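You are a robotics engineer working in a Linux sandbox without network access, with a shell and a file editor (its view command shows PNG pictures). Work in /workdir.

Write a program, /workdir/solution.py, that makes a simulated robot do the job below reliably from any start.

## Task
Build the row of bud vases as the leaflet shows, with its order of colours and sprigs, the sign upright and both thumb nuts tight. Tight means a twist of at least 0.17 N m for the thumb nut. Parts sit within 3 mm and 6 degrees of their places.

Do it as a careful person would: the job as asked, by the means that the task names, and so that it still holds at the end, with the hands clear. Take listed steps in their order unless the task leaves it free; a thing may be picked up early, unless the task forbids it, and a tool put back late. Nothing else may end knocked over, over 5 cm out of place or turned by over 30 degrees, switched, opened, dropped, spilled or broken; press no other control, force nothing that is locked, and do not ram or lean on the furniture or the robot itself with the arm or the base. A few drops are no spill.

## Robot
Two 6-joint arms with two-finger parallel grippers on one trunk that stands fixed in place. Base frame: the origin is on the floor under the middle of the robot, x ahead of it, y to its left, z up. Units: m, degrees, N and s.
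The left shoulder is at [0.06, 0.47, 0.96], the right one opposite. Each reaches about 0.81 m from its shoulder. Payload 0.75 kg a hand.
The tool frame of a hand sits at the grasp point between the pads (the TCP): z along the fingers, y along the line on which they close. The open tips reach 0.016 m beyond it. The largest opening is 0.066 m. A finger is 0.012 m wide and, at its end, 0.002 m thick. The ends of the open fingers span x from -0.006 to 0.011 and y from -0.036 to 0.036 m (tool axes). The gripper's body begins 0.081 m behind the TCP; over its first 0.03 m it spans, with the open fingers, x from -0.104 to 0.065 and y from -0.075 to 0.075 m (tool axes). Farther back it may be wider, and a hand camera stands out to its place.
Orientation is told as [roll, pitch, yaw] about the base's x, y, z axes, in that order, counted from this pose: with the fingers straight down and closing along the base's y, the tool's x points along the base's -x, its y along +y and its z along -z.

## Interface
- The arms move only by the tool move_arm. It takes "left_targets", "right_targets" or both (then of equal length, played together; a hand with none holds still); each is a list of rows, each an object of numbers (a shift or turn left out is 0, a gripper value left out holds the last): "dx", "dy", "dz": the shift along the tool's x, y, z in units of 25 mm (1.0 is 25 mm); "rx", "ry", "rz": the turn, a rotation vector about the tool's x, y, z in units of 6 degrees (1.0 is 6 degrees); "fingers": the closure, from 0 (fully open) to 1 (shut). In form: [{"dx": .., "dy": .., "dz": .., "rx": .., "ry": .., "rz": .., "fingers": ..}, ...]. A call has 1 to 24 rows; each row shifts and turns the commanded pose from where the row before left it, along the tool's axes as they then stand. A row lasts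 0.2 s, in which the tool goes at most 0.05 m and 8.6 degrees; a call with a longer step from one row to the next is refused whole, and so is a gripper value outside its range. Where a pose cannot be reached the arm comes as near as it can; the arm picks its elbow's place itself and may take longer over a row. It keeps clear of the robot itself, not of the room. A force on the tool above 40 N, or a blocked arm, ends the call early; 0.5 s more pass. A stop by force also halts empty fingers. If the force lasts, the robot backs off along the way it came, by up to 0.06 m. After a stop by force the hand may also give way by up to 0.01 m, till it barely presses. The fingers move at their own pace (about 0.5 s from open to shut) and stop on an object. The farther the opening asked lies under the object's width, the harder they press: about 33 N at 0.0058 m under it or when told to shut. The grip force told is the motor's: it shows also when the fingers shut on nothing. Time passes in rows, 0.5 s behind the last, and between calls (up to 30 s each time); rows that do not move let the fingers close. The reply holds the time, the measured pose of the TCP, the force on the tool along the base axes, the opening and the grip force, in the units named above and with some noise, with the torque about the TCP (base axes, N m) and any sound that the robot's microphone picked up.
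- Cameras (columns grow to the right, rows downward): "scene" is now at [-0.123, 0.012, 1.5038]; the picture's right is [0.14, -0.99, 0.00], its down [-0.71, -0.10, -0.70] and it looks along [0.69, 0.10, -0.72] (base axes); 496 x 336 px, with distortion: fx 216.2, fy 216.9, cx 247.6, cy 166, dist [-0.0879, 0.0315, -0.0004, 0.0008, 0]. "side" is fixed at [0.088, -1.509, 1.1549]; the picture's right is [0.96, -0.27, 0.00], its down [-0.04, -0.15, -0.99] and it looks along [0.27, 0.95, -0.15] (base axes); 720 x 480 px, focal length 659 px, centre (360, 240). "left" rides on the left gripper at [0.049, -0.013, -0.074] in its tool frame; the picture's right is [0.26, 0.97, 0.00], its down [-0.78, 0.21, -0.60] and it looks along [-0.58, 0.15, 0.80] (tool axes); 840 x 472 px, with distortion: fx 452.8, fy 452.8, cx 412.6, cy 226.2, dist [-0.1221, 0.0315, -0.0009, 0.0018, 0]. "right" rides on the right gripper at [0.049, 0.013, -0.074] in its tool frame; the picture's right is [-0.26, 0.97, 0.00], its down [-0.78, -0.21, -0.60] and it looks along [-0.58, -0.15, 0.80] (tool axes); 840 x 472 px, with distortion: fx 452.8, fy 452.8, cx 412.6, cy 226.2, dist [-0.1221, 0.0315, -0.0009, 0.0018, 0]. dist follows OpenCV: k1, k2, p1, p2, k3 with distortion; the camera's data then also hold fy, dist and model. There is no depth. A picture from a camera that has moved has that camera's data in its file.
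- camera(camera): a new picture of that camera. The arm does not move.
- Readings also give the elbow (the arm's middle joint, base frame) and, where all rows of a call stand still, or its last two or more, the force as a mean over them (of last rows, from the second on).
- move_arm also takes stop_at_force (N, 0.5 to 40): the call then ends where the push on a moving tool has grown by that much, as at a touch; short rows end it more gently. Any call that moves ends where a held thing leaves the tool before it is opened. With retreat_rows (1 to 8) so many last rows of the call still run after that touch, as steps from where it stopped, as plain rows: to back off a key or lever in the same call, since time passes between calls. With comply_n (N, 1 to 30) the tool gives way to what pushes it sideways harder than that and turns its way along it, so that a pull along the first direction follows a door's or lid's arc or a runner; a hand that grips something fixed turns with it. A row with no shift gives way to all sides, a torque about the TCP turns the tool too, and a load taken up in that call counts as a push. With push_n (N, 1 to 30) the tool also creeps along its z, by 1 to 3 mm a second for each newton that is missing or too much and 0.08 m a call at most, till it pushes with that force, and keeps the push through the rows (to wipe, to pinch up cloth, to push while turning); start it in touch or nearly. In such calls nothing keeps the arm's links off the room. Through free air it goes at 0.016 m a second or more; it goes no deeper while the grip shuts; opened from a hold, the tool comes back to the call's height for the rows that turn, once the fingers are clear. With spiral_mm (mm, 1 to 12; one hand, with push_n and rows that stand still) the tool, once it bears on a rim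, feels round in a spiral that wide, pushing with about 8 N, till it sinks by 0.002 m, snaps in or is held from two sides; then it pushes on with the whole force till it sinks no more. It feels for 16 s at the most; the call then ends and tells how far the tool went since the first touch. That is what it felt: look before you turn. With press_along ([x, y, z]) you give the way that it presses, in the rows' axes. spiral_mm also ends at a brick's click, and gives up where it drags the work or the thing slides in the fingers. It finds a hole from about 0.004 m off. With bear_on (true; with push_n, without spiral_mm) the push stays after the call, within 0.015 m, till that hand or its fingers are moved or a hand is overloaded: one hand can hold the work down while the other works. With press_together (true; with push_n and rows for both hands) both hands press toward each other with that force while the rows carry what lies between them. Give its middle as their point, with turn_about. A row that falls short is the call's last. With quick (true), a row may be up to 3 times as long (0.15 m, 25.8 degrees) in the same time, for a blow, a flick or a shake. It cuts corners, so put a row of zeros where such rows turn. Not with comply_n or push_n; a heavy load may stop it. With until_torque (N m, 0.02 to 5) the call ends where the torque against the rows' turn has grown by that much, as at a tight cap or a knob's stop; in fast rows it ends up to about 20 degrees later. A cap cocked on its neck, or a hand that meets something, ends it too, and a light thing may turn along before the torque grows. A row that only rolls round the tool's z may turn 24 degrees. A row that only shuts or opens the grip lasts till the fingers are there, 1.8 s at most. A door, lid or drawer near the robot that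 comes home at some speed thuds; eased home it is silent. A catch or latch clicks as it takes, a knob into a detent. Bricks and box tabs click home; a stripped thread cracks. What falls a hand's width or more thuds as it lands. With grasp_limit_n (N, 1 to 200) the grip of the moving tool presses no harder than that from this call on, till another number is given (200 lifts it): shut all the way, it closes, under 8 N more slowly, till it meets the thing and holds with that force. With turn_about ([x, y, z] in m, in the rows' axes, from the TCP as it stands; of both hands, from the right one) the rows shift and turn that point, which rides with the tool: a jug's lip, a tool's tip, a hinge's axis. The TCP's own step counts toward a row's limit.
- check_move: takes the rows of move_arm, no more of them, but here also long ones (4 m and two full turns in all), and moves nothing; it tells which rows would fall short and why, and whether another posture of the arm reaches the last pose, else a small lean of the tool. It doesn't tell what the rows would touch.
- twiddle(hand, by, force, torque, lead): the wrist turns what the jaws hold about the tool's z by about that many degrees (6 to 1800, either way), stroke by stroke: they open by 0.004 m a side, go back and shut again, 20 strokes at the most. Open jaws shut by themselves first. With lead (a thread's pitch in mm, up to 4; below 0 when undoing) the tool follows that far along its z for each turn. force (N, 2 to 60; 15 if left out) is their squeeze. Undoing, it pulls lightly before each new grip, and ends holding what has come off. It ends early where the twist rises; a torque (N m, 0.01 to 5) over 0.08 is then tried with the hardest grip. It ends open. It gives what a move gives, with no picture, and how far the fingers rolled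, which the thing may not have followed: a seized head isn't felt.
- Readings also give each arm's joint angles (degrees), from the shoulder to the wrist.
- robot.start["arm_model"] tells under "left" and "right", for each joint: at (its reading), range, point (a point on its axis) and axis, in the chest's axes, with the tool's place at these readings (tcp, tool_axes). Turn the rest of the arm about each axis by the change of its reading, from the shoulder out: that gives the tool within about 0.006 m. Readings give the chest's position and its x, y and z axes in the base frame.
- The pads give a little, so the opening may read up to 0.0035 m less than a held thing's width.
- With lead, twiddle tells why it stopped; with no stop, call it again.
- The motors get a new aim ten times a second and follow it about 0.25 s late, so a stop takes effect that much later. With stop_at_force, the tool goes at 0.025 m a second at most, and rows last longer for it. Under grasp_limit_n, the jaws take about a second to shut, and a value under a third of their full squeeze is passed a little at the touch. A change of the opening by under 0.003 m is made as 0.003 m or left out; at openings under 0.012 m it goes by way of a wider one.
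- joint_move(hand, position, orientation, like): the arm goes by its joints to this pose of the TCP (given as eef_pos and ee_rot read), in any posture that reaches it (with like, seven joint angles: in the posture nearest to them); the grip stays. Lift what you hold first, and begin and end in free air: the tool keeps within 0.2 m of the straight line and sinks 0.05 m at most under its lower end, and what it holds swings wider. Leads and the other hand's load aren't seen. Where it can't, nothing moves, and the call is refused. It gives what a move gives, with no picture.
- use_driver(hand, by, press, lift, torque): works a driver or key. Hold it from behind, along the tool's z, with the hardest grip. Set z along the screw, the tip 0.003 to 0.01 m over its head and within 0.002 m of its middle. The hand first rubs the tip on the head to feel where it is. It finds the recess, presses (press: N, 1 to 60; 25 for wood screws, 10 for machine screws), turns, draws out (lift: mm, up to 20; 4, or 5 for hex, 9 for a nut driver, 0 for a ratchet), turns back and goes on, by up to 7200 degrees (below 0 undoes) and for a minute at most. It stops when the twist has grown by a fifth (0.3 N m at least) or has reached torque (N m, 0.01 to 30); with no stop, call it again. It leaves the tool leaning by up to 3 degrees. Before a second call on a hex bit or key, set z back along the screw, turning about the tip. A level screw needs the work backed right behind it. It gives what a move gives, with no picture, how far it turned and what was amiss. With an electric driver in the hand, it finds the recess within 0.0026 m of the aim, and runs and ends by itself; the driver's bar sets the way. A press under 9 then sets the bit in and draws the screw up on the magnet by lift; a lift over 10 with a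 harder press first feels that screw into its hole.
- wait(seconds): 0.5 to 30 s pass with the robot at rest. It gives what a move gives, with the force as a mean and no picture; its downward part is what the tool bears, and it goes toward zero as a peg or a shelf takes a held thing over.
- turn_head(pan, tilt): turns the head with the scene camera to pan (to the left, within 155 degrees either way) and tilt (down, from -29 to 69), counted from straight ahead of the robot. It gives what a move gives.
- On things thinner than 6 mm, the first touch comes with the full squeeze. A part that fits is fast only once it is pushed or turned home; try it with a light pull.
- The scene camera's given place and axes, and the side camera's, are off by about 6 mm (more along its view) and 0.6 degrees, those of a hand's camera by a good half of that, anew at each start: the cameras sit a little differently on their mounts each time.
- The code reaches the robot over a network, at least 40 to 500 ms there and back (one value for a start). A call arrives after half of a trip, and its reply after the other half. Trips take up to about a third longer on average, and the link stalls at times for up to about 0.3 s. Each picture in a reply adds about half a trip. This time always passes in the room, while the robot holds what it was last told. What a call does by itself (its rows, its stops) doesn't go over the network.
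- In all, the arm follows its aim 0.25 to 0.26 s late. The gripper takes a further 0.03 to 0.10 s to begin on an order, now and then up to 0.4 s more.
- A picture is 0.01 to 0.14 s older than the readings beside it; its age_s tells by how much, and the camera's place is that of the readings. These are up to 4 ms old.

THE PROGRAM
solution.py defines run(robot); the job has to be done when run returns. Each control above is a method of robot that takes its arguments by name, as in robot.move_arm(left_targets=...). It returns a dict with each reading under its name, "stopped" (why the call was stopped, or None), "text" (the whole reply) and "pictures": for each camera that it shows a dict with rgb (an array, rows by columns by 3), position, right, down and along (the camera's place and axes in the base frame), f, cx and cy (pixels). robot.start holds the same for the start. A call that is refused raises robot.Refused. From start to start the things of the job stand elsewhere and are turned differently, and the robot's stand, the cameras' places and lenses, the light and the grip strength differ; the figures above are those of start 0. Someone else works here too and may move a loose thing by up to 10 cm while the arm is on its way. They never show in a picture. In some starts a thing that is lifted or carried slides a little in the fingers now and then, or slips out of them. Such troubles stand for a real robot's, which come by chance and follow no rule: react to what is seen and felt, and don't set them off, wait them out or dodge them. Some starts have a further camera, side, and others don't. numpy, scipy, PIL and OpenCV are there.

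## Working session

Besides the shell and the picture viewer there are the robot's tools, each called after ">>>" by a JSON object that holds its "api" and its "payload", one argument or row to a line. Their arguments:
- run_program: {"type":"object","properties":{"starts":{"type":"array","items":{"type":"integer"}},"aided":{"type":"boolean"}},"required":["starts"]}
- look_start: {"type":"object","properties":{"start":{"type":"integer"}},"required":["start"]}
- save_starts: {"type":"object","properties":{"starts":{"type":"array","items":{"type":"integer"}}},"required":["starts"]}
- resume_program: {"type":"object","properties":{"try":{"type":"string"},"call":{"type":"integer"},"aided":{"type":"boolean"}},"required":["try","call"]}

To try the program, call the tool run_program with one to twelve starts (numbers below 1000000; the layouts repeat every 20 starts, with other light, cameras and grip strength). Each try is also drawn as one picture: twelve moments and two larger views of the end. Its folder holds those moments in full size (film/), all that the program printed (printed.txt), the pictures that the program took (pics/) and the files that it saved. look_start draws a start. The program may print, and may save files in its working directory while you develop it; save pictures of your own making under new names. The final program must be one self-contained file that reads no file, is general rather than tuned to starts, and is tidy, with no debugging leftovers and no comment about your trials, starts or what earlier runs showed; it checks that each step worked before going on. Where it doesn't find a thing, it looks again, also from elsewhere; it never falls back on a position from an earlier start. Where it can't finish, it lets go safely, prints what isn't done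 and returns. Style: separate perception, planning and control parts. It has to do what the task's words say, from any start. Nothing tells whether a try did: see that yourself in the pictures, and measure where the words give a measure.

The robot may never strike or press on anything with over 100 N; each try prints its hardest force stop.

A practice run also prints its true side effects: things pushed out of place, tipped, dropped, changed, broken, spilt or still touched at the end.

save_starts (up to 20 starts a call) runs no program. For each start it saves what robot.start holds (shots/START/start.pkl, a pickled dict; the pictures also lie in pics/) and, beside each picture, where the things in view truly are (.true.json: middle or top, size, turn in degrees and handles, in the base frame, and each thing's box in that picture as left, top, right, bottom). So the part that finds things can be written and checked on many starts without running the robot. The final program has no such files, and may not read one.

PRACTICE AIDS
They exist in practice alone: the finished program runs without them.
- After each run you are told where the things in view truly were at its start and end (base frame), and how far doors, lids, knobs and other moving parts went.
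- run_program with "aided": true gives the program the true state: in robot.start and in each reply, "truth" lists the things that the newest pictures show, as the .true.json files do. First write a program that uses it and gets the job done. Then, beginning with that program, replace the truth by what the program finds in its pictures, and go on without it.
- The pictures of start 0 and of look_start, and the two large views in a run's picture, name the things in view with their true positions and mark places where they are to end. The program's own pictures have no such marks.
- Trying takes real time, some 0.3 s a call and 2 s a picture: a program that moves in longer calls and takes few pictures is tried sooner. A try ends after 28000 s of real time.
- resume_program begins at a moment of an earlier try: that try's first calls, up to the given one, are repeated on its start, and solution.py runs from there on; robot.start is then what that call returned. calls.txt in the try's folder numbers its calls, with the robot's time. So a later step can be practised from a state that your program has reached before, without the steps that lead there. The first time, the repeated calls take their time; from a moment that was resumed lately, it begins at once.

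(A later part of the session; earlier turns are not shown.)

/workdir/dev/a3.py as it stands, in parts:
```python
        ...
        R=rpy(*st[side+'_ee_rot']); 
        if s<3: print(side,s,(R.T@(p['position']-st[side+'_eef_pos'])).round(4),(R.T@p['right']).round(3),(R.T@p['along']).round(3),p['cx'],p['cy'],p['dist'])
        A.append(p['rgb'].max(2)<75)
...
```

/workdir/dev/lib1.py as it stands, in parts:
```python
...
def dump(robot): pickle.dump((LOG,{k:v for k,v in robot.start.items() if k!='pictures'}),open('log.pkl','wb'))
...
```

View /workdir/dev/m.png

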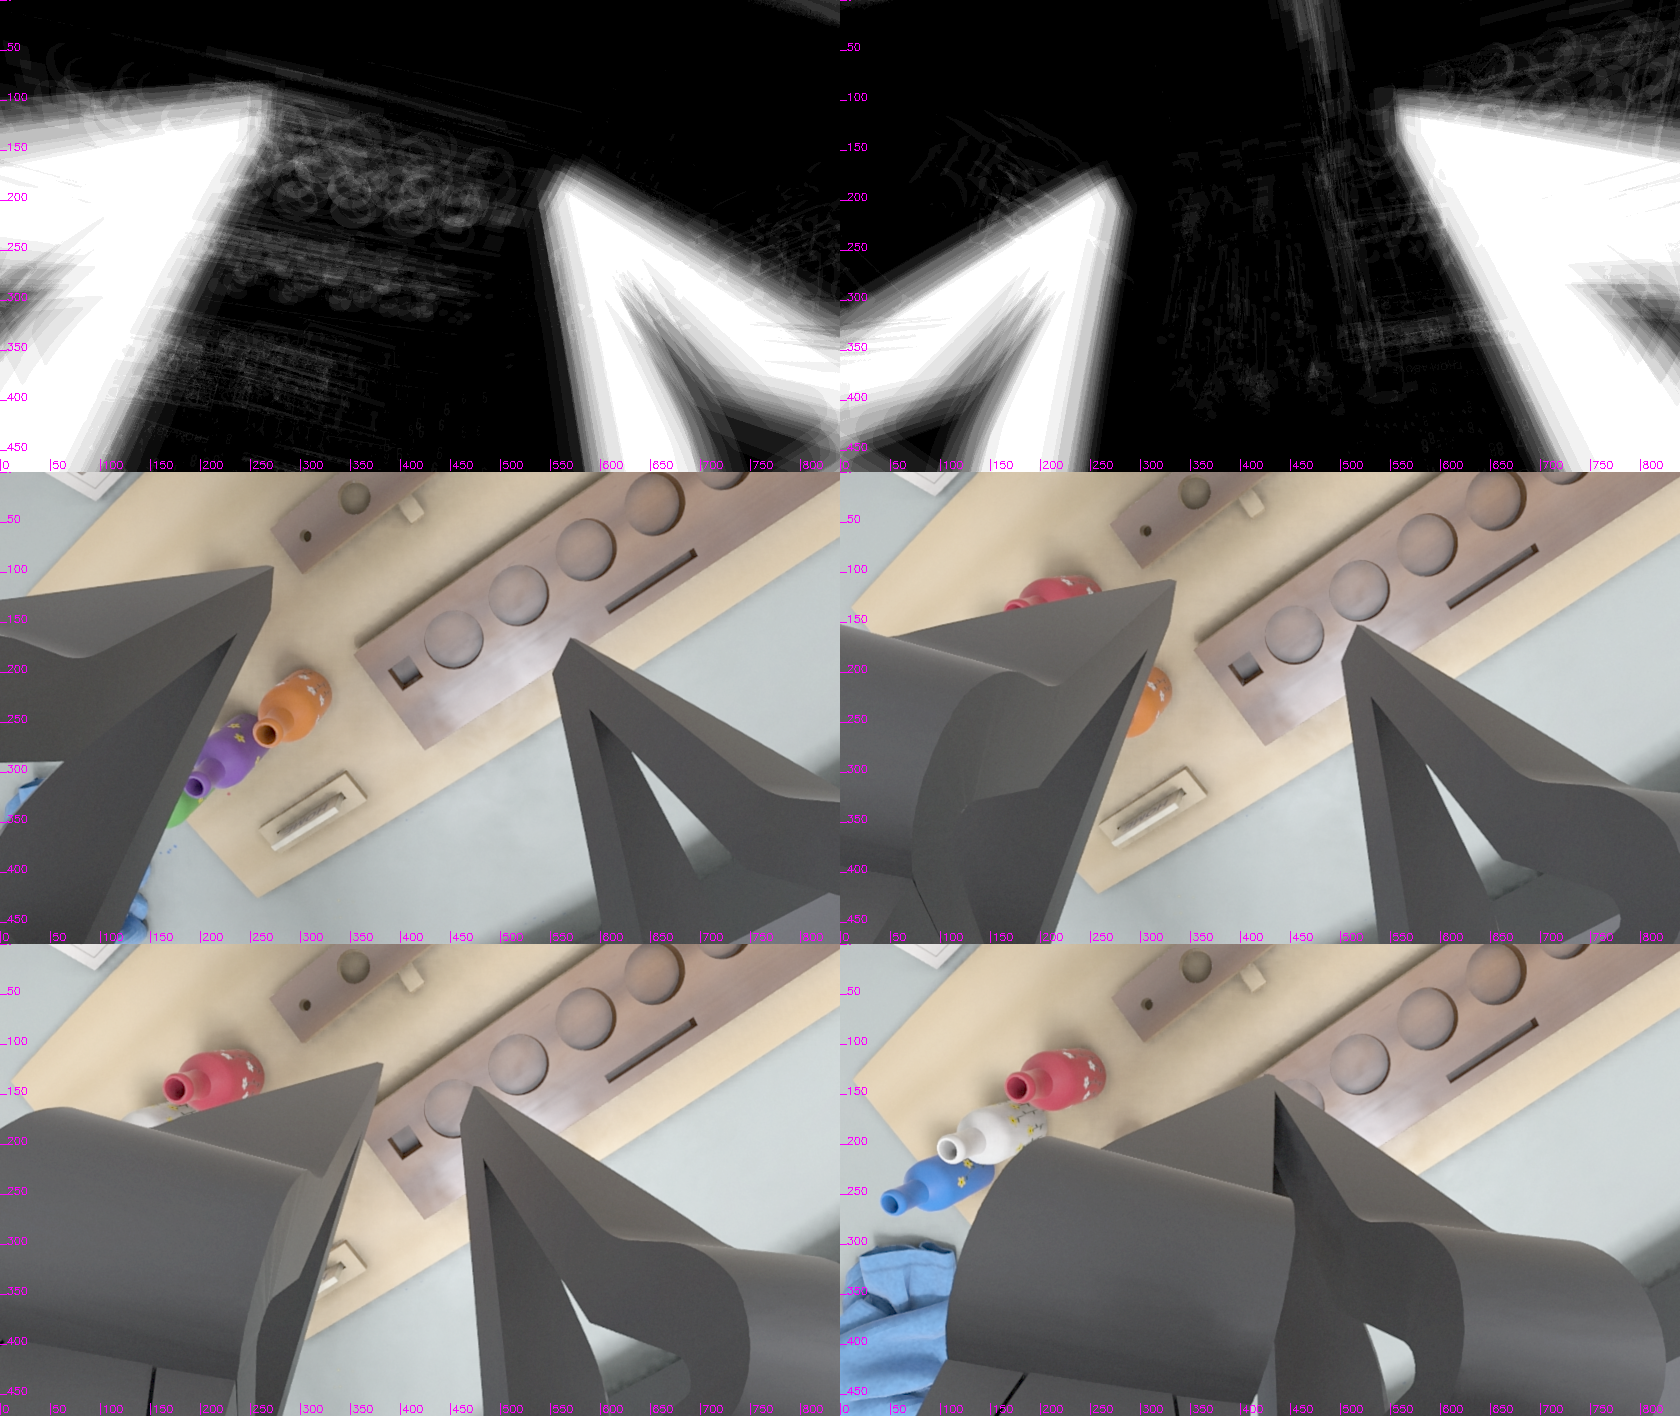

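```bash
cd /workdir
mkdir -p src; cat > src/a_math.py <<'E'
import cv2
import numpy as np
from scipy.spatial.transform import Rotation

# =====================================================================================
# Rigid-body helpers
# =====================================================================================

MM = 0.001
DEG = np.pi / 180
X, Y, Z = np.eye(3)
FINGERS_DOWN = np.diag([-1.0, 1.0, -1.0])


def unit(v):
    v = np.asarray(v, float)
    return v / np.maximum(np.linalg.norm(v, axis=-1, keepdims=True), 1e-12)


def length(v):
    return float(np.linalg.norm(v))


def rotation(vector):
    return cv2.Rodrigues(np.asarray(vector, float))[0]


def rotation_vector(matrix):
    return Rotation.from_matrix(matrix[:3, :3]).as_rotvec()


def wrap(angle, period=2 * np.pi):
    return (angle + period / 2) % period - period / 2


def pose(position=(0, 0, 0), axes=None):
    result = np.eye(4)
    result[:3, 3] = position
    if axes is not None:
        result[:3, :3] = axes
    return result


def level_pose(x, y, z, yaw=0.0):
    return pose((x, y, z), rotation(Z * yaw))


def inverse(frame):
    return pose(-frame[:3, :3].T @ frame[:3, 3], frame[:3, :3].T)


def carry(frame, points):
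    return np.asarray(points, float) @ frame[:3, :3].T + frame[:3, 3]


def shifted(frame, offset):
    return pose(frame[:3, 3] + offset, frame[:3, :3])


def yaw_of(frame):
    return float(np.arctan2(frame[1, 0], frame[0, 0]))


def tilt_of(frame):
    return float(np.arccos(np.clip(frame[2, 2], -1, 1)))


def difference(goal, frame):
    """Shift and turn, in the outer axes, that take frame to goal."""
    return np.r_[goal[:3, 3] - frame[:3, 3], rotation_vector(goal[:3, :3] @ frame[:3, :3].T)]


def displaced(frame, step):
    return pose(frame[:3, 3] + step[:3], rotation(step[3:]) @ frame[:3, :3])


def blend(start, goal, share):
    return displaced(start, difference(goal, start) * share)


E
cat > src/b_shape.py <<'E'
# =====================================================================================
# Shapes: the edges that a thing shows, and the solids with which it hides other things
# =====================================================================================

class Shape:
    """Built from boxes, flat loops and turned profiles; all sizes are given in millimetres."""

    def __init__(self, spacing=1.5):
        self.spacing = spacing
        self.edge_count = 0
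        self.creases = np.zeros((0, 14))  # point, tangent, two face normals, edge number, step
        self.turned = np.zeros((0, 6))    # radius, height, their slopes, edge number, step
        self.boxes = []
        self.drums = []

    def _add(self, points, tangents, face_a, face_b, step):
        columns = [points * MM, tangents, face_a, face_b, [self.edge_count, step * MM]]
        rows = np.hstack([np.broadcast_to(c, (len(points), np.shape(c)[-1])) for c in columns])
        self.creases = np.vstack([self.creases, rows])
        self.edge_count += 1

    def line(self, start, end, face_a=Z, face_b=Z):
        start, end = np.array(start, float), np.array(end, float)
        count = int(length(end - start) / self.spacing + 1.37)
        shares = (np.arange(count)[:, None] + 0.5) / count
        self._add(start + shares * (end - start), unit(end - start), face_a, face_b,
                  length(end - start) / count)
        return self

    def rectangle(self, x, y, z, size_x, size_y):
        corners = [(x + a * size_x / 2, y + b * size_y / 2, z)
                   for a, b in ((-1, -1), (1, -1), (1, 1), (-1, 1))]
        for start, end in zip(corners, corners[1:] + corners[:1]):
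            self.line(start, end)
        return self

    def circle(self, x, y, z, radius, face=Z, wall=False):
        count = max(12, int(2 * np.pi * radius / self.spacing))
        angles = np.arange(count) * 2 * np.pi / count
        outward = np.c_[np.cos(angles), np.sin(angles), np.zeros(count)]
        self._add(outward * radius + (x, y, z), np.cross(Z, outward), face,
                  outward if wall else face, 2 * np.pi * radius / count)
        return self

    def box(self, x, y, size_x, size_y, bottom, top, edges=("top", "sides", "bottom")):
        middle = np.array([x, y, (bottom + top) / 2])
        half = np.array([size_x, size_y, top - bottom]) / 2
        self.boxes.append(((middle - half) * MM, (middle + half) * MM))
        walls = [X, Y, -X, -Y]
        pairs = {"top": [(wall, Z) for wall in walls], "bottom": [(wall, -Z) for wall in walls],
                 "sides": list(zip(walls, walls[1:] + walls[:1]))}
        for face_a, face_b in (pair for name in edges for pair in pairs[name]):
            centre = middle + (face_a + face_b) * half
            along = np.cross(face_a, face_b) * half
            self.line(centre - along, centre + along, face_a, face_b)
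        return self

    def profile(self, points):
        """A surface turned about z through (radius, height) points, from the bottom up."""
        points = np.array(points, float)
        for start, end in zip(points, points[1:]):
            count = int(length(end - start) / self.spacing + 1.37)
            shares = (np.arange(count)[:, None] + 0.5) / count
            rest = [*unit(end - start), self.edge_count, length(end - start) / count * MM]
            rows = np.c_[(start + shares * (end - start)) * MM, np.tile(rest, (count, 1))]
            self.turned = np.vstack([self.turned, rows])
            self.drum(min(start[0], end[0]), start[1], end[1])
        self.edge_count += 2
        return self

    def drum(self, radius, bottom, top):
        self.drums.append((radius * MM, bottom * MM, top * MM))
        return self

    def outline(self, eye):
        """Points, tangents, edge numbers and spacings of the edges that face the eye."""
        sight = unit(eye - self.creases[:, :3])
        facing = np.maximum((sight * self.creases[:, 6:9]).sum(1),
                            (sight * self.creases[:, 9:12]).sum(1))
        parts = [self.creases[facing > 0.08][:, [0, 1, 2, 3, 4, 5, 12, 13]]]
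        radius, height, out, up, number, step = self.turned.T
        cosine = (radius + (eye[2] - height) * out / up) / max(length(eye[:2]), 1e-6)
        for side in (0, 1):
            angle = np.arctan2(eye[1], eye[0]) + (2 * side - 1) * np.arccos(np.clip(cosine, -1, 1))
            cos, sin = np.cos(angle), np.sin(angle)
            points = np.c_[radius * cos, radius * sin, height]
            tangents = unit(np.cross(np.c_[up * cos, up * sin, -out], eye - points))
            parts.append(np.c_[points, tangents, number + side, step][np.abs(cosine) < 0.97])
        rows = np.vstack(parts)
        return rows[:, :3], rows[:, 3:6], rows[:, 6].astype(int), rows[:, 7]

    def hides(self, eye, points, margin):
        """Which points lie behind the solids, grown by margin, as seen from the eye."""
        rays = points - eye
        rays[np.abs(rays) < 1e-9] = 1e-9
        hidden = np.zeros(len(points), bool)
        for low, high in self.boxes:
            a, b = (low - margin - eye) / rays, (high + margin - eye) / rays
            enter, leave = np.minimum(a, b).max(1), np.maximum(a, b).min(1)
            hidden |= (enter < np.minimum(leave, 1)) & (leave > 0)
        square = (rays[:, :2] ** 2).sum(1)
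        nearest = -(rays[:, :2] @ eye[:2]) / square
        miss = eye[:2] @ eye[:2] - nearest ** 2 * square
        for radius, bottom, top in self.drums:
            half = np.sqrt(np.maximum((radius + margin) ** 2 - miss, 0) / square)
            a, b = (bottom - margin - eye[2]) / rays[:, 2], (top + margin - eye[2]) / rays[:, 2]
            enter = np.maximum(nearest - half, np.minimum(a, b))
            leave = np.minimum(nearest + half, np.maximum(a, b))
            hidden |= (enter < np.minimum(leave, 1)) & (leave > 0)
        return hidden


E
cat > src/d_picture.py <<'E'
# =====================================================================================
# Perception: pictures
# =====================================================================================

class Picture:
    """One camera picture with its lens and its colour gradients."""

    DIRECTIONS = 8

    def __init__(self, data):
        self.rgb = np.ascontiguousarray(data["rgb"])
        self.height, self.width = self.rgb.shape[:2]
        self.focal = np.array([data["f"], data.get("fy", data["f"])], float)
        self.centre = np.array([data["cx"], data["cy"]], float)
        self.distortion = np.array(data.get("dist", np.zeros(5)), float)
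        axes = np.array([data["right"], data["down"], data["along"]], float).T
        self.told_pose = pose(data["position"], Rotation.from_matrix(axes).as_matrix())
        self.smooth = cv2.GaussianBlur(self.rgb.astype(np.float32), (0, 0), 0.8)
        self.slope_x = cv2.Sobel(self.smooth, cv2.CV_32F, 1, 0, scale=1 / 8)
        self.slope_y = cv2.Sobel(self.smooth, cv2.CV_32F, 0, 1, scale=1 / 8)
        grain = np.median(np.linalg.norm(self.slope_x[::3, ::3], axis=2))
        self.faintest = max(1.0, 2.2 * float(grain))
        self.free = np.zeros((self.height, self.width), np.uint8)
        self.free[3:-3, 3:-3] = 1
        self._nearness = {}

    def project(self, points):
        """Pixels of points in the camera's axes; what is out of sight lands far outside."""
        depth = np.maximum(points[..., 2], 1e-4)
        x, y = np.clip(points[..., 0] / depth, -3, 3), np.clip(points[..., 1] / depth, -3, 3)
        k1, k2, p1, p2, k3 = self.distortion
        r2 = np.minimum(x * x + y * y, 2.6)
        gain = 1 + r2 * (k1 + r2 * (k2 + r2 * k3))
        bent = np.stack([x * gain + 2 * p1 * x * y + p2 * (r2 + 2 * x * x),
                         y * gain + 2 * p2 * x * y + p1 * (r2 + 2 * y * y)], -1)
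        return bent * self.focal + self.centre

    def rays(self, pixels):
        flat = (np.asarray(pixels, float).reshape(-1, 1, 2) - self.centre) / self.focal
        straight = cv2.undistortPoints(flat, np.eye(3), self.distortion).reshape(-1, 2)
        return unit(np.c_[straight, np.ones(len(straight))])

    def cells(self, pixels):
        """Row and column indices of pixels, held within the picture's rim."""
        return (np.clip(np.rint(pixels[..., 1]), 0, self.height - 1).astype(int),
                np.clip(np.rint(pixels[..., 0]), 0, self.width - 1).astype(int))

    def shows(self, pixels):
        return self.free[self.cells(pixels)] > 0

    def edges_across(self, pixels, normals, reach, keep=4):
        """Offsets along the normals, and clearness from 0 to 1, of the edges near the pixels."""
        steps = np.arange(-reach - 1, reach + 2)
        grid = (pixels[:, None] + steps[None, :, None] * normals[:, None]).astype(np.float32)
        sideways = (1.5 * normals[:, None, ::-1] * (1, -1)).astype(np.float32)
        slope_x, slope_y = (sum(cv2.remap(slope, grid + k * sideways, None, cv2.INTER_LINEAR)
                                for k in (-1, 0, 1)) / 3 for slope in (self.slope_x, self.slope_y))
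        nx, ny = normals[:, 0, None, None], normals[:, 1, None, None]
        across = np.linalg.norm(slope_x * nx + slope_y * ny, axis=2)
        along = np.linalg.norm(slope_y * nx - slope_x * ny, axis=2)[:, 1:-1]
        before, here, after = across[:, :-2], across[:, 1:-1], across[:, 2:]
        peak = (here > before) & (here >= after) & self.shows(grid[:, 1:-1])
        peak &= (here > self.faintest) & (along < 0.4 * here + 0.3 * self.faintest)
        clearness = np.where(peak, here / (here + 4 * self.faintest), 0)
        offsets = steps[1:-1] + 0.5 * (before - after) / np.minimum(before - 2 * here + after, -1e-6)
        best = np.argsort(-clearness, axis=1)[:, :keep]
        return (np.take_along_axis(np.where(peak, offsets, 0), best, 1),
                np.take_along_axis(clearness, best, 1))

    def nearness(self, pixels, normals, slack):
        """From 0 to 1: how near each pixel lies to an edge that runs the right way."""
        if slack not in self._nearness:
            self._nearness[slack] = np.exp(-0.5 * (self._edge_distances() / slack) ** 2)
        return self._nearness[slack][(self._direction(normals[..., 0], normals[..., 1]),
                                      *self.cells(pixels))]

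    def _direction(self, x, y):
        return np.rint(np.arctan2(y, x) * self.DIRECTIONS / np.pi).astype(int) % self.DIRECTIONS

    def _edge_distances(self):
        channel = (self.slope_x ** 2 + self.slope_y ** 2).argmax(2)[..., None]
        x, y = (np.take_along_axis(s, channel, 2)[..., 0] for s in (self.slope_x, self.slope_y))
        edges = cv2.Canny((x * 16).astype(np.int16), (y * 16).astype(np.int16),
                          14 * self.faintest, 28 * self.faintest, L2gradient=True)
        edges = (edges > 0) & (self.free > 0)
        angle = np.arctan2(y, x)
        layers = []
        for k in range(self.DIRECTIONS):
            alike = np.abs(wrap(angle - k * np.pi / self.DIRECTIONS, np.pi)) < 20 * DEG
            layers.append(cv2.distanceTransform((~(edges & alike)).astype(np.uint8), cv2.DIST_L2, 3))
        return np.minimum(layers, 100)


E
cat > dev/off.py <<'E'
"""offline bundle fit of geometry + camera poses"""
import pickle,sys,json,os
for f in('a_math','b_shape','d_picture'): exec(open(f'/workdir/src/{f}.py').read())
from plot import grid,panel
np.set_printoptions(suppress=True,linewidth=200,precision=3)
def samples(pic,cam,bodies,gap=4):
    """bodies: dict name->(shape,pose). returns dict of arrays"""
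    out=[];ci=inverse(cam)
    for bi,(n,(sh,T)) in enumerate(bodies.items()):
        P,Tn,E,S=sh.outline(carry(inverse(T),cam[:3,3]))
        W=carry(T,P);C=carry(ci,W);uv=pic.project(C);d=pic.project(carry(ci,carry(T,P+Tn*1e-4)))-uv
        px=np.linalg.norm(d,axis=1)*1e4*S
        cum=np.floor(np.cumsum(np.minimum(px,gap))/gap); k=np.r_[True,np.diff(cum)>0]&pic.shows(uv)&(C[:,2]>0.02)
        nn=unit(d[:,::-1]*(1,-1))
        out.append(np.c_[W,uv,nn,E+bi*1000,np.full(len(E),bi),np.arange(len(E))][k])
    A=np.vstack(out);hid=np.zeros(len(A),bool)
    for n,(sh,T) in bodies.items():
        Ti=inverse(T);hid|=sh.hides(carry(Ti,cam[:3,3]),carry(Ti,A[:,:3]),-0.0004)
    A=A[~hid]
    return dict(W=A[:,:3],uv=A[:,3:5],n=A[:,5:7],e=A[:,7].astype(int),b=A[:,8].astype(int),i=A[:,9].astype(int))
def grad(pic,cam,s):
    ci=inverse(cam)
    return np.stack([((pic.project(carry(ci,s['W']+a*1e-5))-s['uv'])*s['n']).sum(1)*1e5 for a in np.eye(3)],1)
def fit(pic,cam,bodies,reaches=(12,6,3),prior=(0.01,0.05)):
    for reach in reaches:
        s=samples(pic,cam,bodies)
        if len(s['W'])<10: return cam,None
        g=grad(pic,cam,s);J=np.c_[g,np.cross(s['W']-cam[:3,3],g)]
        off,cl=pic.edges_across(s['uv'],s['n'],reach)
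        d=np.zeros(6)
        for sig in np.geomspace(reach/2,max(reach/5,0.8),6):
            r=off-(J@d)[:,None];w=cl*np.exp(-.5*(r/sig)**2);w/=w.sum(1,keepdims=True)+0.1
            ws=w.sum(1);t=(w*off).sum(1)
            H=J.T@(J*ws[:,None])/sig**2/10+np.diag(np.repeat(prior,3)**-2.)
            d=np.linalg.solve(H,J.T@t/sig**2/10)
        cam=displaced(cam,d)
    s.update(J=J,g=g,w=ws,r=t/np.maximum(ws,1e-9)-J@d,cov=np.linalg.inv(H))
    return cam,s
def coarse(pic,cam,bodies,rng=8):
    s=samples(pic,cam,bodies,gap=10)
    if len(s['W'])<10: return cam,None
    C=carry(inverse(cam),s['W']);res=[]
    a=np.arange(-rng,rng+.01,0.6)*DEG
    G=np.array([(x,y,z) for x in a for y in a for z in np.arange(-4,4.1,2)*DEG*rng/8])
    Rm=Rotation.from_rotvec(G).as_matrix()
    uv=pic.project(np.einsum('kji,nj->kni',Rm,C))
    sc=(pic.nearness(uv,s['n'][None],5)*pic.shows(uv)).sum(1)
    for k in range(6):
        i=sc.argmax();sc[np.linalg.norm(G[:,:2]-G[i,:2],axis=1)<1.5*DEG]=0
        c,f=fit(pic,cam@pose(axes=Rm[i]),bodies,(16,10,6,3))
        if f: res.append((f['w'].sum(),k,c,f))
    return max(res)[2:] if res else (cam,None)
def load(path):
    d=pickle.load(open(path,'rb'));pic=Picture(d['pic'])
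    if d['cam']!='scene':
        sm=cv2.GaussianBlur(pic.smooth,(0,0),1.5)
        m=((sm.max(2)<85)&(sm[...,0]-sm[...,2]<6+0.12*sm[...,0])&(np.ptp(sm,axis=2)<18)).astype(np.uint8)
        m=cv2.morphologyEx(m,cv2.MORPH_OPEN,np.ones((7,7)))
        n,l,st,_=cv2.connectedComponentsWithStats(m); m=np.isin(l,[i for i in range(1,n) if st[i,4]>6000]).astype(np.uint8)
        pic.free[cv2.dilate(m,np.ones((13,13)))>0]=0
    return d,pic
def draw(pic,cam,bodies,sc=1,gamma=0.7,gap=4,crop=None):
    im=((pic.rgb[...,::-1]/255.)**gamma*255).astype(np.uint8);o=np.zeros(2)
    if crop: im=im[crop[1]:crop[3],crop[0]:crop[2]];o=np.array(crop[:2])
    im=cv2.resize(im,None,fx=sc,fy=sc,interpolation=cv2.INTER_CUBIC if sc>1 else cv2.INTER_AREA)
    if bodies:
      for u in samples(pic,cam,bodies,gap)['uv']:
        cv2.circle(im,tuple(np.rint(((u-o+.5)*sc-.5)*8).astype(int)),6,(0,255,0),-1,cv2.LINE_AA,3)
    return im
E
cat > dev/geo.py <<'E'
from off import *
G=dict(bx=527,by=24,bsx=330,bsy=845,seatx=13,pitch=55,seatr=20.6,sqy=181,sq=19,slotx=-31,slotl=72,slotw=5,railr=10.5,studr=3.6,rx=587,ry=22)
if os.path.exists('/workdir/dev/G.json'): G.update(json.load(open('/workdir/dev/G.json')))
def build(G):
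    g=type('g',(),G);B={}
    B['board']=(Shape(3).box(g.bx,g.by,g.bsx,g.bsy,-4,0,('top',)),pose((0,0,.749)))
    s=Shape().box(0,0,90,400,0,24).rectangle(g.slotx,0,24,g.slotw,g.slotl)
    r=Shape().box(0,0,38,390,0,10)
    for k in range(6): s.circle(g.seatx,(k-2.5)*g.pitch,24,g.seatr); r.circle(0,(k-2.5)*g.pitch,10,g.railr)
    for k in(-1,1): s.rectangle(g.seatx,k*g.sqy,24,g.sq,g.sq); r.circle(0,k*g.sqy,10,g.studr)
    B['base']=(s,pose((.457,.022,.749)));B['rail']=(r,pose((g.rx*MM,g.ry*MM,.763)))
    for i,(x,y) in enumerate([(x,y) for x in(.497,.582) for y in(.277,.342,.407)]):
        B[f'v{i}']=(Shape().profile([(20,4),(20,52)]).profile([(8,72),(8,90)]).drum(14,50,70),pose((x,y,.749)))
    for i,y in enumerate((-.243,-.323)):
        B[f'p{i}']=(Shape().box(0,0,18,18,12,80,('sides',)),pose((.492,y,.749)))
    return B
E
cat > dev/a4.py <<'E'
from geo import *
B=build(G);C={}
for s in(1,5,8):
    for k in range(52):
        d,pic=load(f'/workdir/runs/004_start{s}/snap_{k:03d}.pkl')
        cam,f=coarse(pic,pic.told_pose,B,2 if k==0 else 8);C[s,k]=cam
        if s==1 and f: 
            e=difference(cam,pic.told_pose);print(k,len(f['w']),round(f['w'].mean(),2),(e[:3]*1e3).round(0),(e[3:]/DEG).round(1),end=' | ' if k%2 else '\n')
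pickle.dump(C,open('C.pkl','wb'))
E
cd dev; time python3 a4.py
```

```text
0 405 0.38 [0. 4. 0.] [ 3.3 -0.4 -1. ]
1 596 0.2 [ 3. -5. 16.] [ 5.  -1.3 -4. ] | 2 526 0.15 [-10. -22.   1.] [3.6 1.8 5.1]
3 673 0.25 [ -2. -14.  13.] [1.6 2.6 1.7] | 4 198 0.28 [-14.  -9.   2.] [ 1.6 -5.2  3.5]
5 514 0.21 [-18. -26.  20.] [ 6.2 -1.9  3.4] | 6 665 0.2 [-7. -8. 16.] [ 5.2 -1.6  0.2]
7 548 0.17 [  5. -23.  18.] [ 8.   4.3 -2.1] | 8 1057 0.18 [-10.  17. -11.] [-8.3 -1.5  1.3]
9 1170 0.21 [-20.  -7.  -4.] [ 4.6 -5.5 -0.5] | 10 739 0.19 [ -4. -13.   6.] [ 6.8  1.3 -2.2]
11 1285 0.23 [-10.  -7. -14.] [ 6.2 -6.3  0.1] | 12 1265 0.27 [ 2. 10. -1.] [-4.2 -1.8 -3.9]
13 1320 0.32 [-31. -14. -33.] [ 4.  -8.1  1.8] | 14 631 0.21 [-14.  -4.  -2.] [ 3.8 -4.8  3.9]
15 918 0.31 [-10.  -3.   7.] [-1.3 -3.  -1.2] | 16 951 0.2 [-15. -34. -10.] [ 8.4 -5.   7.2]
17 1092 0.24 [-10.  -5. -34.] [ 2.1 -5.4  4.8] | 18 918 0.19 [-10.  -3.  -2.] [ 6.8 -0.7 -1.7]
19 836 0.27 [ -5.  12. -13.] [-5.6 -0.3  0.2] | 20 948 0.18 [ 0. 15. -7.] [-7.3  0.6  2.2]
21 1143 0.22 [ 7. -2.  3.] [4.3 3.  1.6] | 22 1043 0.19 [-37. -12.  11.] [ 0.5 -6.5 -2.2]
23 904 0.2 [-25. -23.  11.] [ 2.3 -4.5 -3.1] | 24 848 0.25 [-31.  -4.   9.] [-0.6 -5.5 -2.3]
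25 796 0.28 [-39. -10.  12.] [ 0.5 -6.3 -1.7] | 26 779 0.26 [-40.  -4.   8.] [-0.5 -6.4 -1.2]
27 406 0.13 [ 1. 23. 25.] [-3.7  2.6 -4.4] | 28 469 0.22 [ 0. 15. -1.] [-5.5 -2.5  1.8]
29 348 0.23 [ 5. -5.  8.] [-0.4  1.9  3.8] | 30 669 0.18 [ -0. -15.   8.] [1.7 0.4 4.3]
31 469 0.15 [-4.  2.  9.] [-4.7 -1.7  2.8] | 32 303 0.18 [2. 4. 0.] [-1.2 -1.8  3.8]
33 381 0.23 [ -7. -12. -13.] [ 1.3 -3.3  5.1] | 34 950 0.19 [-15. -13.  -3.] [ 7.6 -3.8  1.5]
35 990 0.18 [-21.   1. -19.] [-1.7 -6.2 -3.6] | 36 745 0.17 [ -8. -11.  -9.] [ 2.2 -3.8  6.3]
37 1269 0.19 [-6. -3.  2.] [-3.4 -3.3  2.4] | 38 656 0.26 [-16. -11.  12.] [ 3.4 -3.2  5.8]
39 931 0.19 [-19.   4.  -2.] [ 1.  -6.   3.1] | 40 538 0.2 [-20. -11. -12.] [-0.  -3.1 -2.1]
41 1116 0.18 [-31. -44. -29.] [10.3 -9.2 11.4] | 42 793 0.15 [ -4. -11.  -5.] [ 6.1 -4.9 -3.8]
43 1184 0.17 [-7. 56. -9.] [-20.6  -2.5   0.6] | 44 952 0.2 [-14.  -5.   9.] [ 2.1 -4.2  4.7]
45 1186 0.2 [-13.   7.  14.] [ 1.  -2.7  0.4] | 46 578 0.24 [ 3. 21.  6.] [-4.2 -0.5  1.8]
47 409 0.23 [-34.   5.  15.] [-1.3 -7.7 -0.6] | 48 372 0.23 [-39.  16.  15.] [-2.9 -8.7 -0.8]
49 363 0.23 [-17.  32. -21.] [-3.6 -2.2  0.7] | 50 350 0.22 [-7. 11.  5.] [-1.7 -5.5  3.9]
51 327 0.27 [-17.  19.   5.] [-4.3 -3.5 -1.5] | 
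real	1m23.164s
user	1m20.414s
sys	0m3.053s
```

```bash
cd /workdir/dev; sed -i 's/cam=displaced(cam,d)/cam=displaced(cam,-d)/' off.py; python3 a4.py
```

```text
0 406 0.66 [-2. -5. -3.] [0.3 0.7 0.1]
1 601 0.63 [ 8.  6. -6.] [1.  0.5 0.5] | 2 496 0.62 [ 3.  5. -0.] [ 1.4  0.7 -0.8]
3 591 0.61 [ 1.  4. -4.] [-0.4 -0.5 -0.9] | 4 192 0.65 [11.  5. 11.] [-2.2  3.7  2.5]
5 511 0.67 [  5.   4. -12.] [1.9 0.4 0.2] | 6 638 0.55 [ 6.  2. -0.] [ 1.3  0.9 -0.3]
7 453 0.59 [14.  9.  1.] [ 0.3  2.9 -1.1] | 8 997 0.54 [24. 12.  2.] [-0.1  2.6  0.5]
9 1134 0.46 [23.  8. 18.] [ 0.9  4.3 -0.3] | 10 740 0.57 [-2.  4. -4.] [ 1.1 -1.3 -0.4]
11 1300 0.64 [3. 5. 2.] [ 0.2 -0.5 -0.7] | 12 1297 0.69 [-1.  4.  5.] [ 0.1 -0.5 -0.5]
13 1367 0.71 [3. 6. 6.] [ 0.4 -0.5  0.5] | 14 578 0.56 [11.  3. -0.] [ 1.2  2.5 -0.1]
15 877 0.59 [13.  4. 15.] [ 0.8  4.2 -0.1] | 16 863 0.64 [ 2. -3.  4.] [ 0.3 -0.4  0.2]
17 1056 0.58 [ 7. -1. 13.] [ 0.7  3.4 -0.1] | 18 943 0.59 [-2.  4.  1.] [ 0.9  0.1 -0.2]
19 863 0.57 [14. -6.  6.] [-0.2  4.5 -0.3] | 20 891 0.63 [-3. -2.  1.] [-0.1  0.5 -0.1]
21 1135 0.63 [-7. -5. -1.] [ 0.1 -0.6 -0.3] | 22 1094 0.61 [21.  0. -5.] [-0.1  4.2  0.5]
23 940 0.64 [23. -1. -6.] [0.2 4.4 0.4] | 24 903 0.65 [22. -0. -6.] [0.  4.3 0.5]
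25 842 0.66 [23. -2. -6.] [0.2 4.4 0.4] | 26 817 0.65 [23. -1. -5.] [0.1 4.4 0.4]
27 367 0.56 [ 15.  -7. -16.] [-1.5  0.3  0.6] | 28 480 0.49 [9. 1. 3.] [-2.8  1.4  2.7]
29 314 0.49 [-1.  3. -3.] [-2.9 -2.6  2.9] | 30 677 0.55 [ 2.  6. -4.] [-3.6 -1.2  2.8]
31 494 0.4 [ -1.   0. -15.] [-2.2 -2.6  1.5] | 32 280 0.52 [40. 10.  6.] [-4.7  6.9  0.4]
33 328 0.5 [20. 11. 11.] [-3.9  4.   1.9] | 34 832 0.57 [  0.  -5. -11.] [-1.7 -2.8  0.2]
35 933 0.46 [24.  2. 11.] [-3.5  3.3  1.1] | 36 730 0.56 [  2.   3. -10.] [-3.3 -2.3  2.1]
37 1266 0.63 [ 3.  2. -4.] [-2.6 -1.9  2.2] | 38 603 0.52 [ 4. -0. -6.] [-2.1 -1.7  2.4]
39 893 0.53 [13. 11. 18.] [-3.   3.4  1.7] | 40 469 0.53 [13. 13. 15.] [-3.   2.   1.3]
41 975 0.55 [20.  9.  8.] [-2.9  2.5  1.3] | 42 738 0.47 [ 6.  1. -6.] [-2.6 -1.1  0.9]
43 1039 0.58 [ 1. 16. -4.] [-2.7 -0.7  1.9] | 44 980 0.61 [18.  6. -4.] [-2.2  2.3  1.4]
45 1025 0.65 [-3.  9. -7.] [-3.  -1.8  1.3] | 46 555 0.51 [ 1. 19. -1.] [-5.7 -0.3  1.6]
47 355 0.65 [ 19. -18.  -5.] [ 1.4  2.6 -0.1] | 48 333 0.66 [ 20. -18.  -4.] [ 1.4  2.7 -0.1]
49 325 0.65 [ 22. -11.  -5.] [0.3 3.  0.3] | 50 315 0.64 [ 21. -14.  -5.] [0.7 2.9 0.1]
51 301 0.65 [ 21. -16.  -5.] [1.  2.9 0.1] | 
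```

```bash
cd /workdir/dev; cat > geo.py <<'E'
from off import *
G=dict(bx=527,by=24,bsx=330,bsy=845,seatx=13,pitch=55,seatr=20.6,sqy=181,sq=19,slotx=-31,slotl=72,slotw=5,railr=10.5,studr=3.6,rx=587,ry=22,
 phx=492,phy=-283,phsx=38,phsy=124,phh=12,sbx=617,sby=-293,sbsx=112,sbsy=165,sbh=40,rsy=107,rsx=587,rsl=64,rsw=12,
 shx=407,shy=337,shsx=28,shsy=96,shh=10,sgx=407,sgy=337,sgt=4,sgl=70,sgh=30,sga=0,nx=412,ny=-243,ny2=-313,nr=12,nh=12,ph=80,pr=3,pw=18,
 vr=20,vn=8,vl=8.8,vi=6)
if os.path.exists('/workdir/dev/G.json'): G.update(json.load(open('/workdir/dev/G.json')))
def build(G):
    g=type('g',(),G);B={};T=pose((0,0,.749))
    B['board']=(Shape(3).box(g.bx,g.by,g.bsx,g.bsy,-4,0,('top',)),T)
    B['ph']=(Shape().box(g.phx,g.phy,g.phsx,g.phsy,0,g.phh,('top','bottom')),T)
    B['sb']=(Shape().box(g.sbx,g.sby,g.sbsx,g.sbsy,0,g.sbh),T)
    B['sh']=(Shape().box(g.shx,g.shy,g.shsx,g.shsy,0,g.shh,('top','bottom')),T)
    B['rs']=(Shape().box(g.rsx,22+g.rsy,g.rsl,g.rsw,0,14,('top',)).box(g.rsx,22-g.rsy,g.rsl,g.rsw,0,14,('top',)),T)
    B['sign']=(Shape().box(0,0,g.sgt,g.sgl,0,g.sgh),pose((g.sgx*MM,g.sgy*MM,.749),rotation(Y*g.sga*DEG)))
    s=Shape().box(0,0,90,400,0,24).rectangle(g.slotx,0,24,g.slotw,g.slotl)
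    r=Shape().box(0,0,38,390,0,10)
    for k in range(6): s.circle(g.seatx,(k-2.5)*g.pitch,24,g.seatr); r.circle(0,(k-2.5)*g.pitch,10,g.railr)
    for k in(-1,1): s.rectangle(g.seatx,k*g.sqy,24,g.sq,g.sq); r.circle(0,k*g.sqy,10,g.studr)
    B['base']=(s,pose((.457,.022,.749)));B['rail']=(r,pose((g.rx*MM,g.ry*MM,.763)))
    v=Shape().profile([(g.vr,5),(g.vr,50)]).profile([(g.vn,74),(g.vn,88)]).drum(14,50,66).drum(8,66,74).drum(8,88,94).circle(0,0,94,g.vi)
    for i,(x,y) in enumerate([(x,y) for x in(.497,.582) for y in(.277,.342,.407)]):
        B[f'v{i}']=(v,pose((x,y,.749)))
    for i,y in enumerate((-.243,-.323)):
        B[f'p{i}']=(Shape().box(0,0,g.pw,g.pw,0,g.ph,('sides','top')).profile([(g.pr,g.ph),(g.pr,98)]),pose((.492,y,.749)))
    for i,y in enumerate((g.ny,g.ny2)):
        B[f'n{i}']=(Shape(1).profile([(g.nr,0),(g.nr,g.nh)]).circle(0,0,0,g.nr,-Z,True).circle(0,0,g.nh,g.nr),pose((g.nx*MM,y*MM,.749)))
    return B
E
cat > a5.py <<'E'
from geo import *
B=build(G);C=pickle.load(open('C.pkl','rb'))
ims=[]
for a in sys.argv[1:]:
    s,k=map(int,a.split(','));d,pic=load(f'/workdir/runs/004_start{s}/snap_{k:03d}.pkl');ims.append(draw(pic,C[s,k],B,gap=6))
grid(ims,2)
E
python3 a5.py 1,3 1,13 1,16 1,45 1,22 1,28
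```

```text
(no output)
```

View /workdir/dev/m.png

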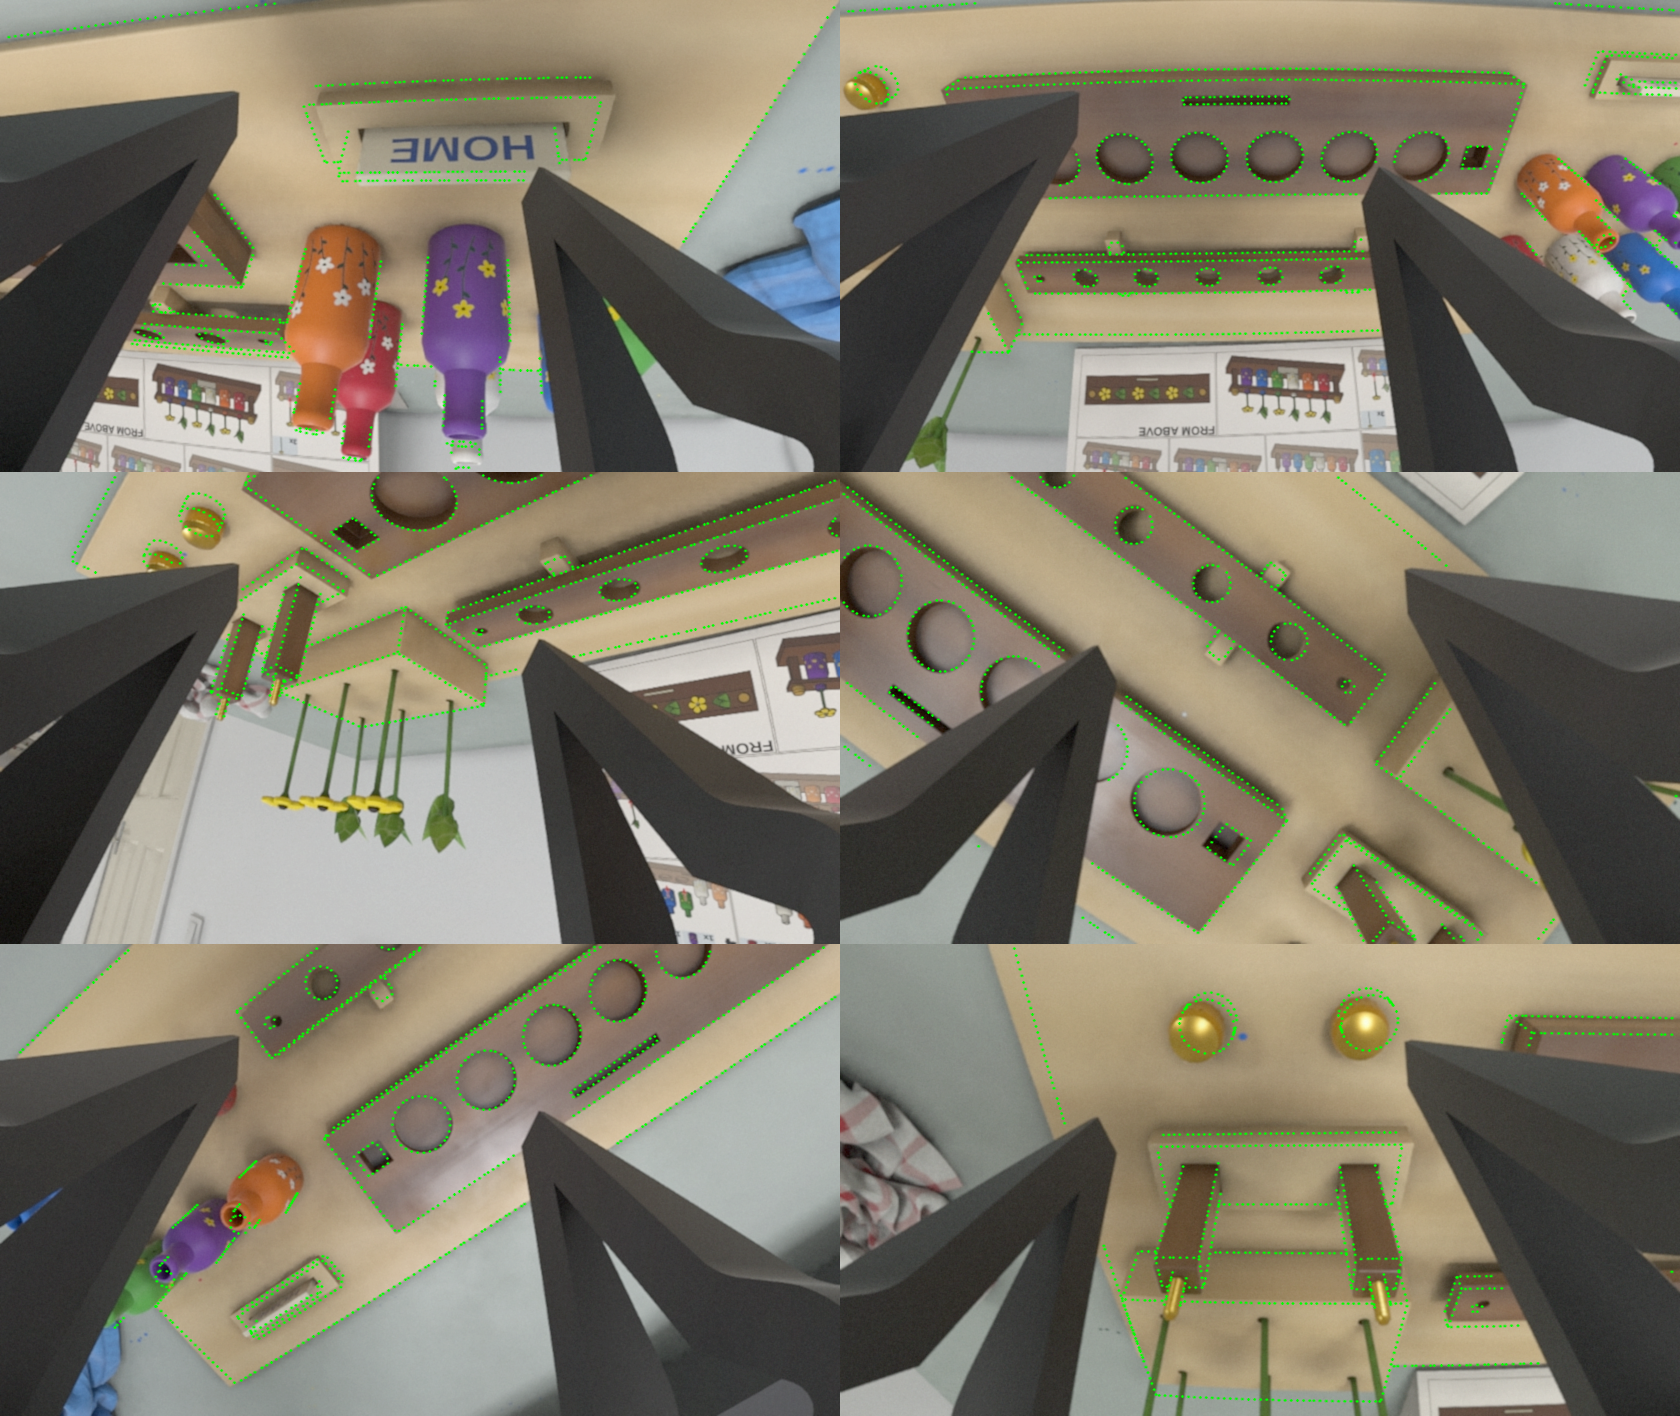

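```bash
cd /workdir/dev; cat > ba.py <<'E'
from geo import *
C=pickle.load(open('C.pkl','rb'))
for a in sys.argv[2:]: k,v=a.split('=');G[k]=float(v)
keys=list(G)
for reach in eval(sys.argv[1]):
    B=build(G);names=list(B);Bs=[]
    for k in keys:
        b=build({**G,k:G[k]+1e-4})
        Bs.append({n:b[n] for n in b if not(np.array_equal(b[n][1],B[n][1]) and np.array_equal(b[n][0].creases,B[n][0].creases) and np.array_equal(b[n][0].turned,B[n][0].turned))})
    H=np.eye(len(keys))*0.1;bb=np.zeros(len(keys));tot=[]
    for (s,k),cam in C.items():
        if k in(0,23,24,25,48,49,50): continue
        d,pic=load(f'/workdir/runs/004_start{s}/snap_{k:03d}.pkl')
        if reach>=20: cam,f=coarse(pic,pic.told_pose,B);C[s,k]=cam;continue
        cam,f=fit(pic,cam,B,(reach,));C[s,k]=cam
        if f is None: continue
        tot.append(f['w'].mean())
        if f['w'].mean()<0.42: continue
        Jg=np.zeros((len(f['w']),len(keys)))
        for j,b in enumerate(Bs):
            for n,(sh,T) in b.items():
                m=f['b']==names.index(n)
                if m.any():
                    P=carry(T,sh.outline(carry(inverse(T),cam[:3,3]))[0]);sh0,T0=B[n];P0=carry(T0,sh0.outline(carry(inverse(T0),cam[:3,3]))[0])
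                    if len(P)==len(P0): Jg[m,j]=((P-P0)[np.minimum(f['i'][m],len(P)-1)]*f['g'][m]).sum(1)*1e4
        w=f['w'];J=f['J'];Hcc=J.T@(J*w[:,None])+np.eye(6)*1e2;Hcg=J.T@(Jg*w[:,None]);S=np.linalg.solve(Hcc,Hcg)
        H+=Jg.T@(Jg*w[:,None])-Hcg.T@S;bb+=Jg.T@(w*f['r'])-S.T@(J.T@(w*f['r']))
    dg=np.linalg.solve(H,bb)
    for k,v in zip(keys,dg): G[k]+=float(v)
    print(reach,np.mean(tot) if tot else 0,np.abs(dg).max())
print({k:round(v,2) for k,v in G.items()})
json.dump(G,open('G.json','w'));pickle.dump(C,open('C.pkl','wb'))
E
time python3 ba.py "(12,10,8,8,20,6,5,4,3,3)" sqy=179 ny=-245 ny2=-317 nx=414 phsy=130 shsy=100 sgl=70 sgy=339 nh=16 ph=82
```

```text
12 0.7418823270027831 3.7212808933687036
10 0.7507284227618397 3.523151969844761
8 0.7492633050063136 2.3697342247517525
8 0.7665594362992608 2.116161347237365
20 0 0.0
6 0.7659373859523658 1.2289943011197724
5 0.7573158156338466 1.3699872639994406
4 0.7459014037489968 0.7651620287240306
3 0.7476892062924644 0.5342870630565729
3 0.7504026226314565 0.8143968431478168
{'bx': 536.74, 'by': 21.8, 'bsx': 339.08, 'bsy': 858.58, 'seatx': 11.98, 'pitch': 54.03, 'seatr': 20.75, 'sqy': 177.11, 'sq': 18.69, 'slotx': -31.1, 'slotl': 71.64, 'slotw': 6.83, 'railr': 11.01, 'studr': 3.91, 'rx': 587.01, 'ry': 21.98, 'phx': 492.28, 'phy': -283.29, 'phsx': 43.45, 'phsy': 130.26, 'phh': 14.39, 'sbx': 616.97, 'sby': -293.03, 'sbsx': 110.19, 'sbsy': 169.82, 'sbh': 40.08, 'rsy': 108.01, 'rsx': 586.69, 'rsl': 69.86, 'rsw': 11.72, 'shx': 409.92, 'shy': 339.31, 'shsx': 26.31, 'shsy': 104.28, 'shh': 8.53, 'sgx': 409.61, 'sgy': 340.8, 'sgt': 4.0, 'sgl': 69.32, 'sgh': 34.09, 'sga': -4.39, 'nx': 417.0, 'ny': -248.13, 'ny2': -318.19, 'nr': 11.95, 'nh': 12.18, 'ph': 82.35, 'pr': 2.84, 'pw': 17.43, 'vr': 19.81, 'vn': 8.7, 'vl': 8.8,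 'vi': 6.4}
real	4m9.258s
user	6m2.708s
sys	0m6.658s
```

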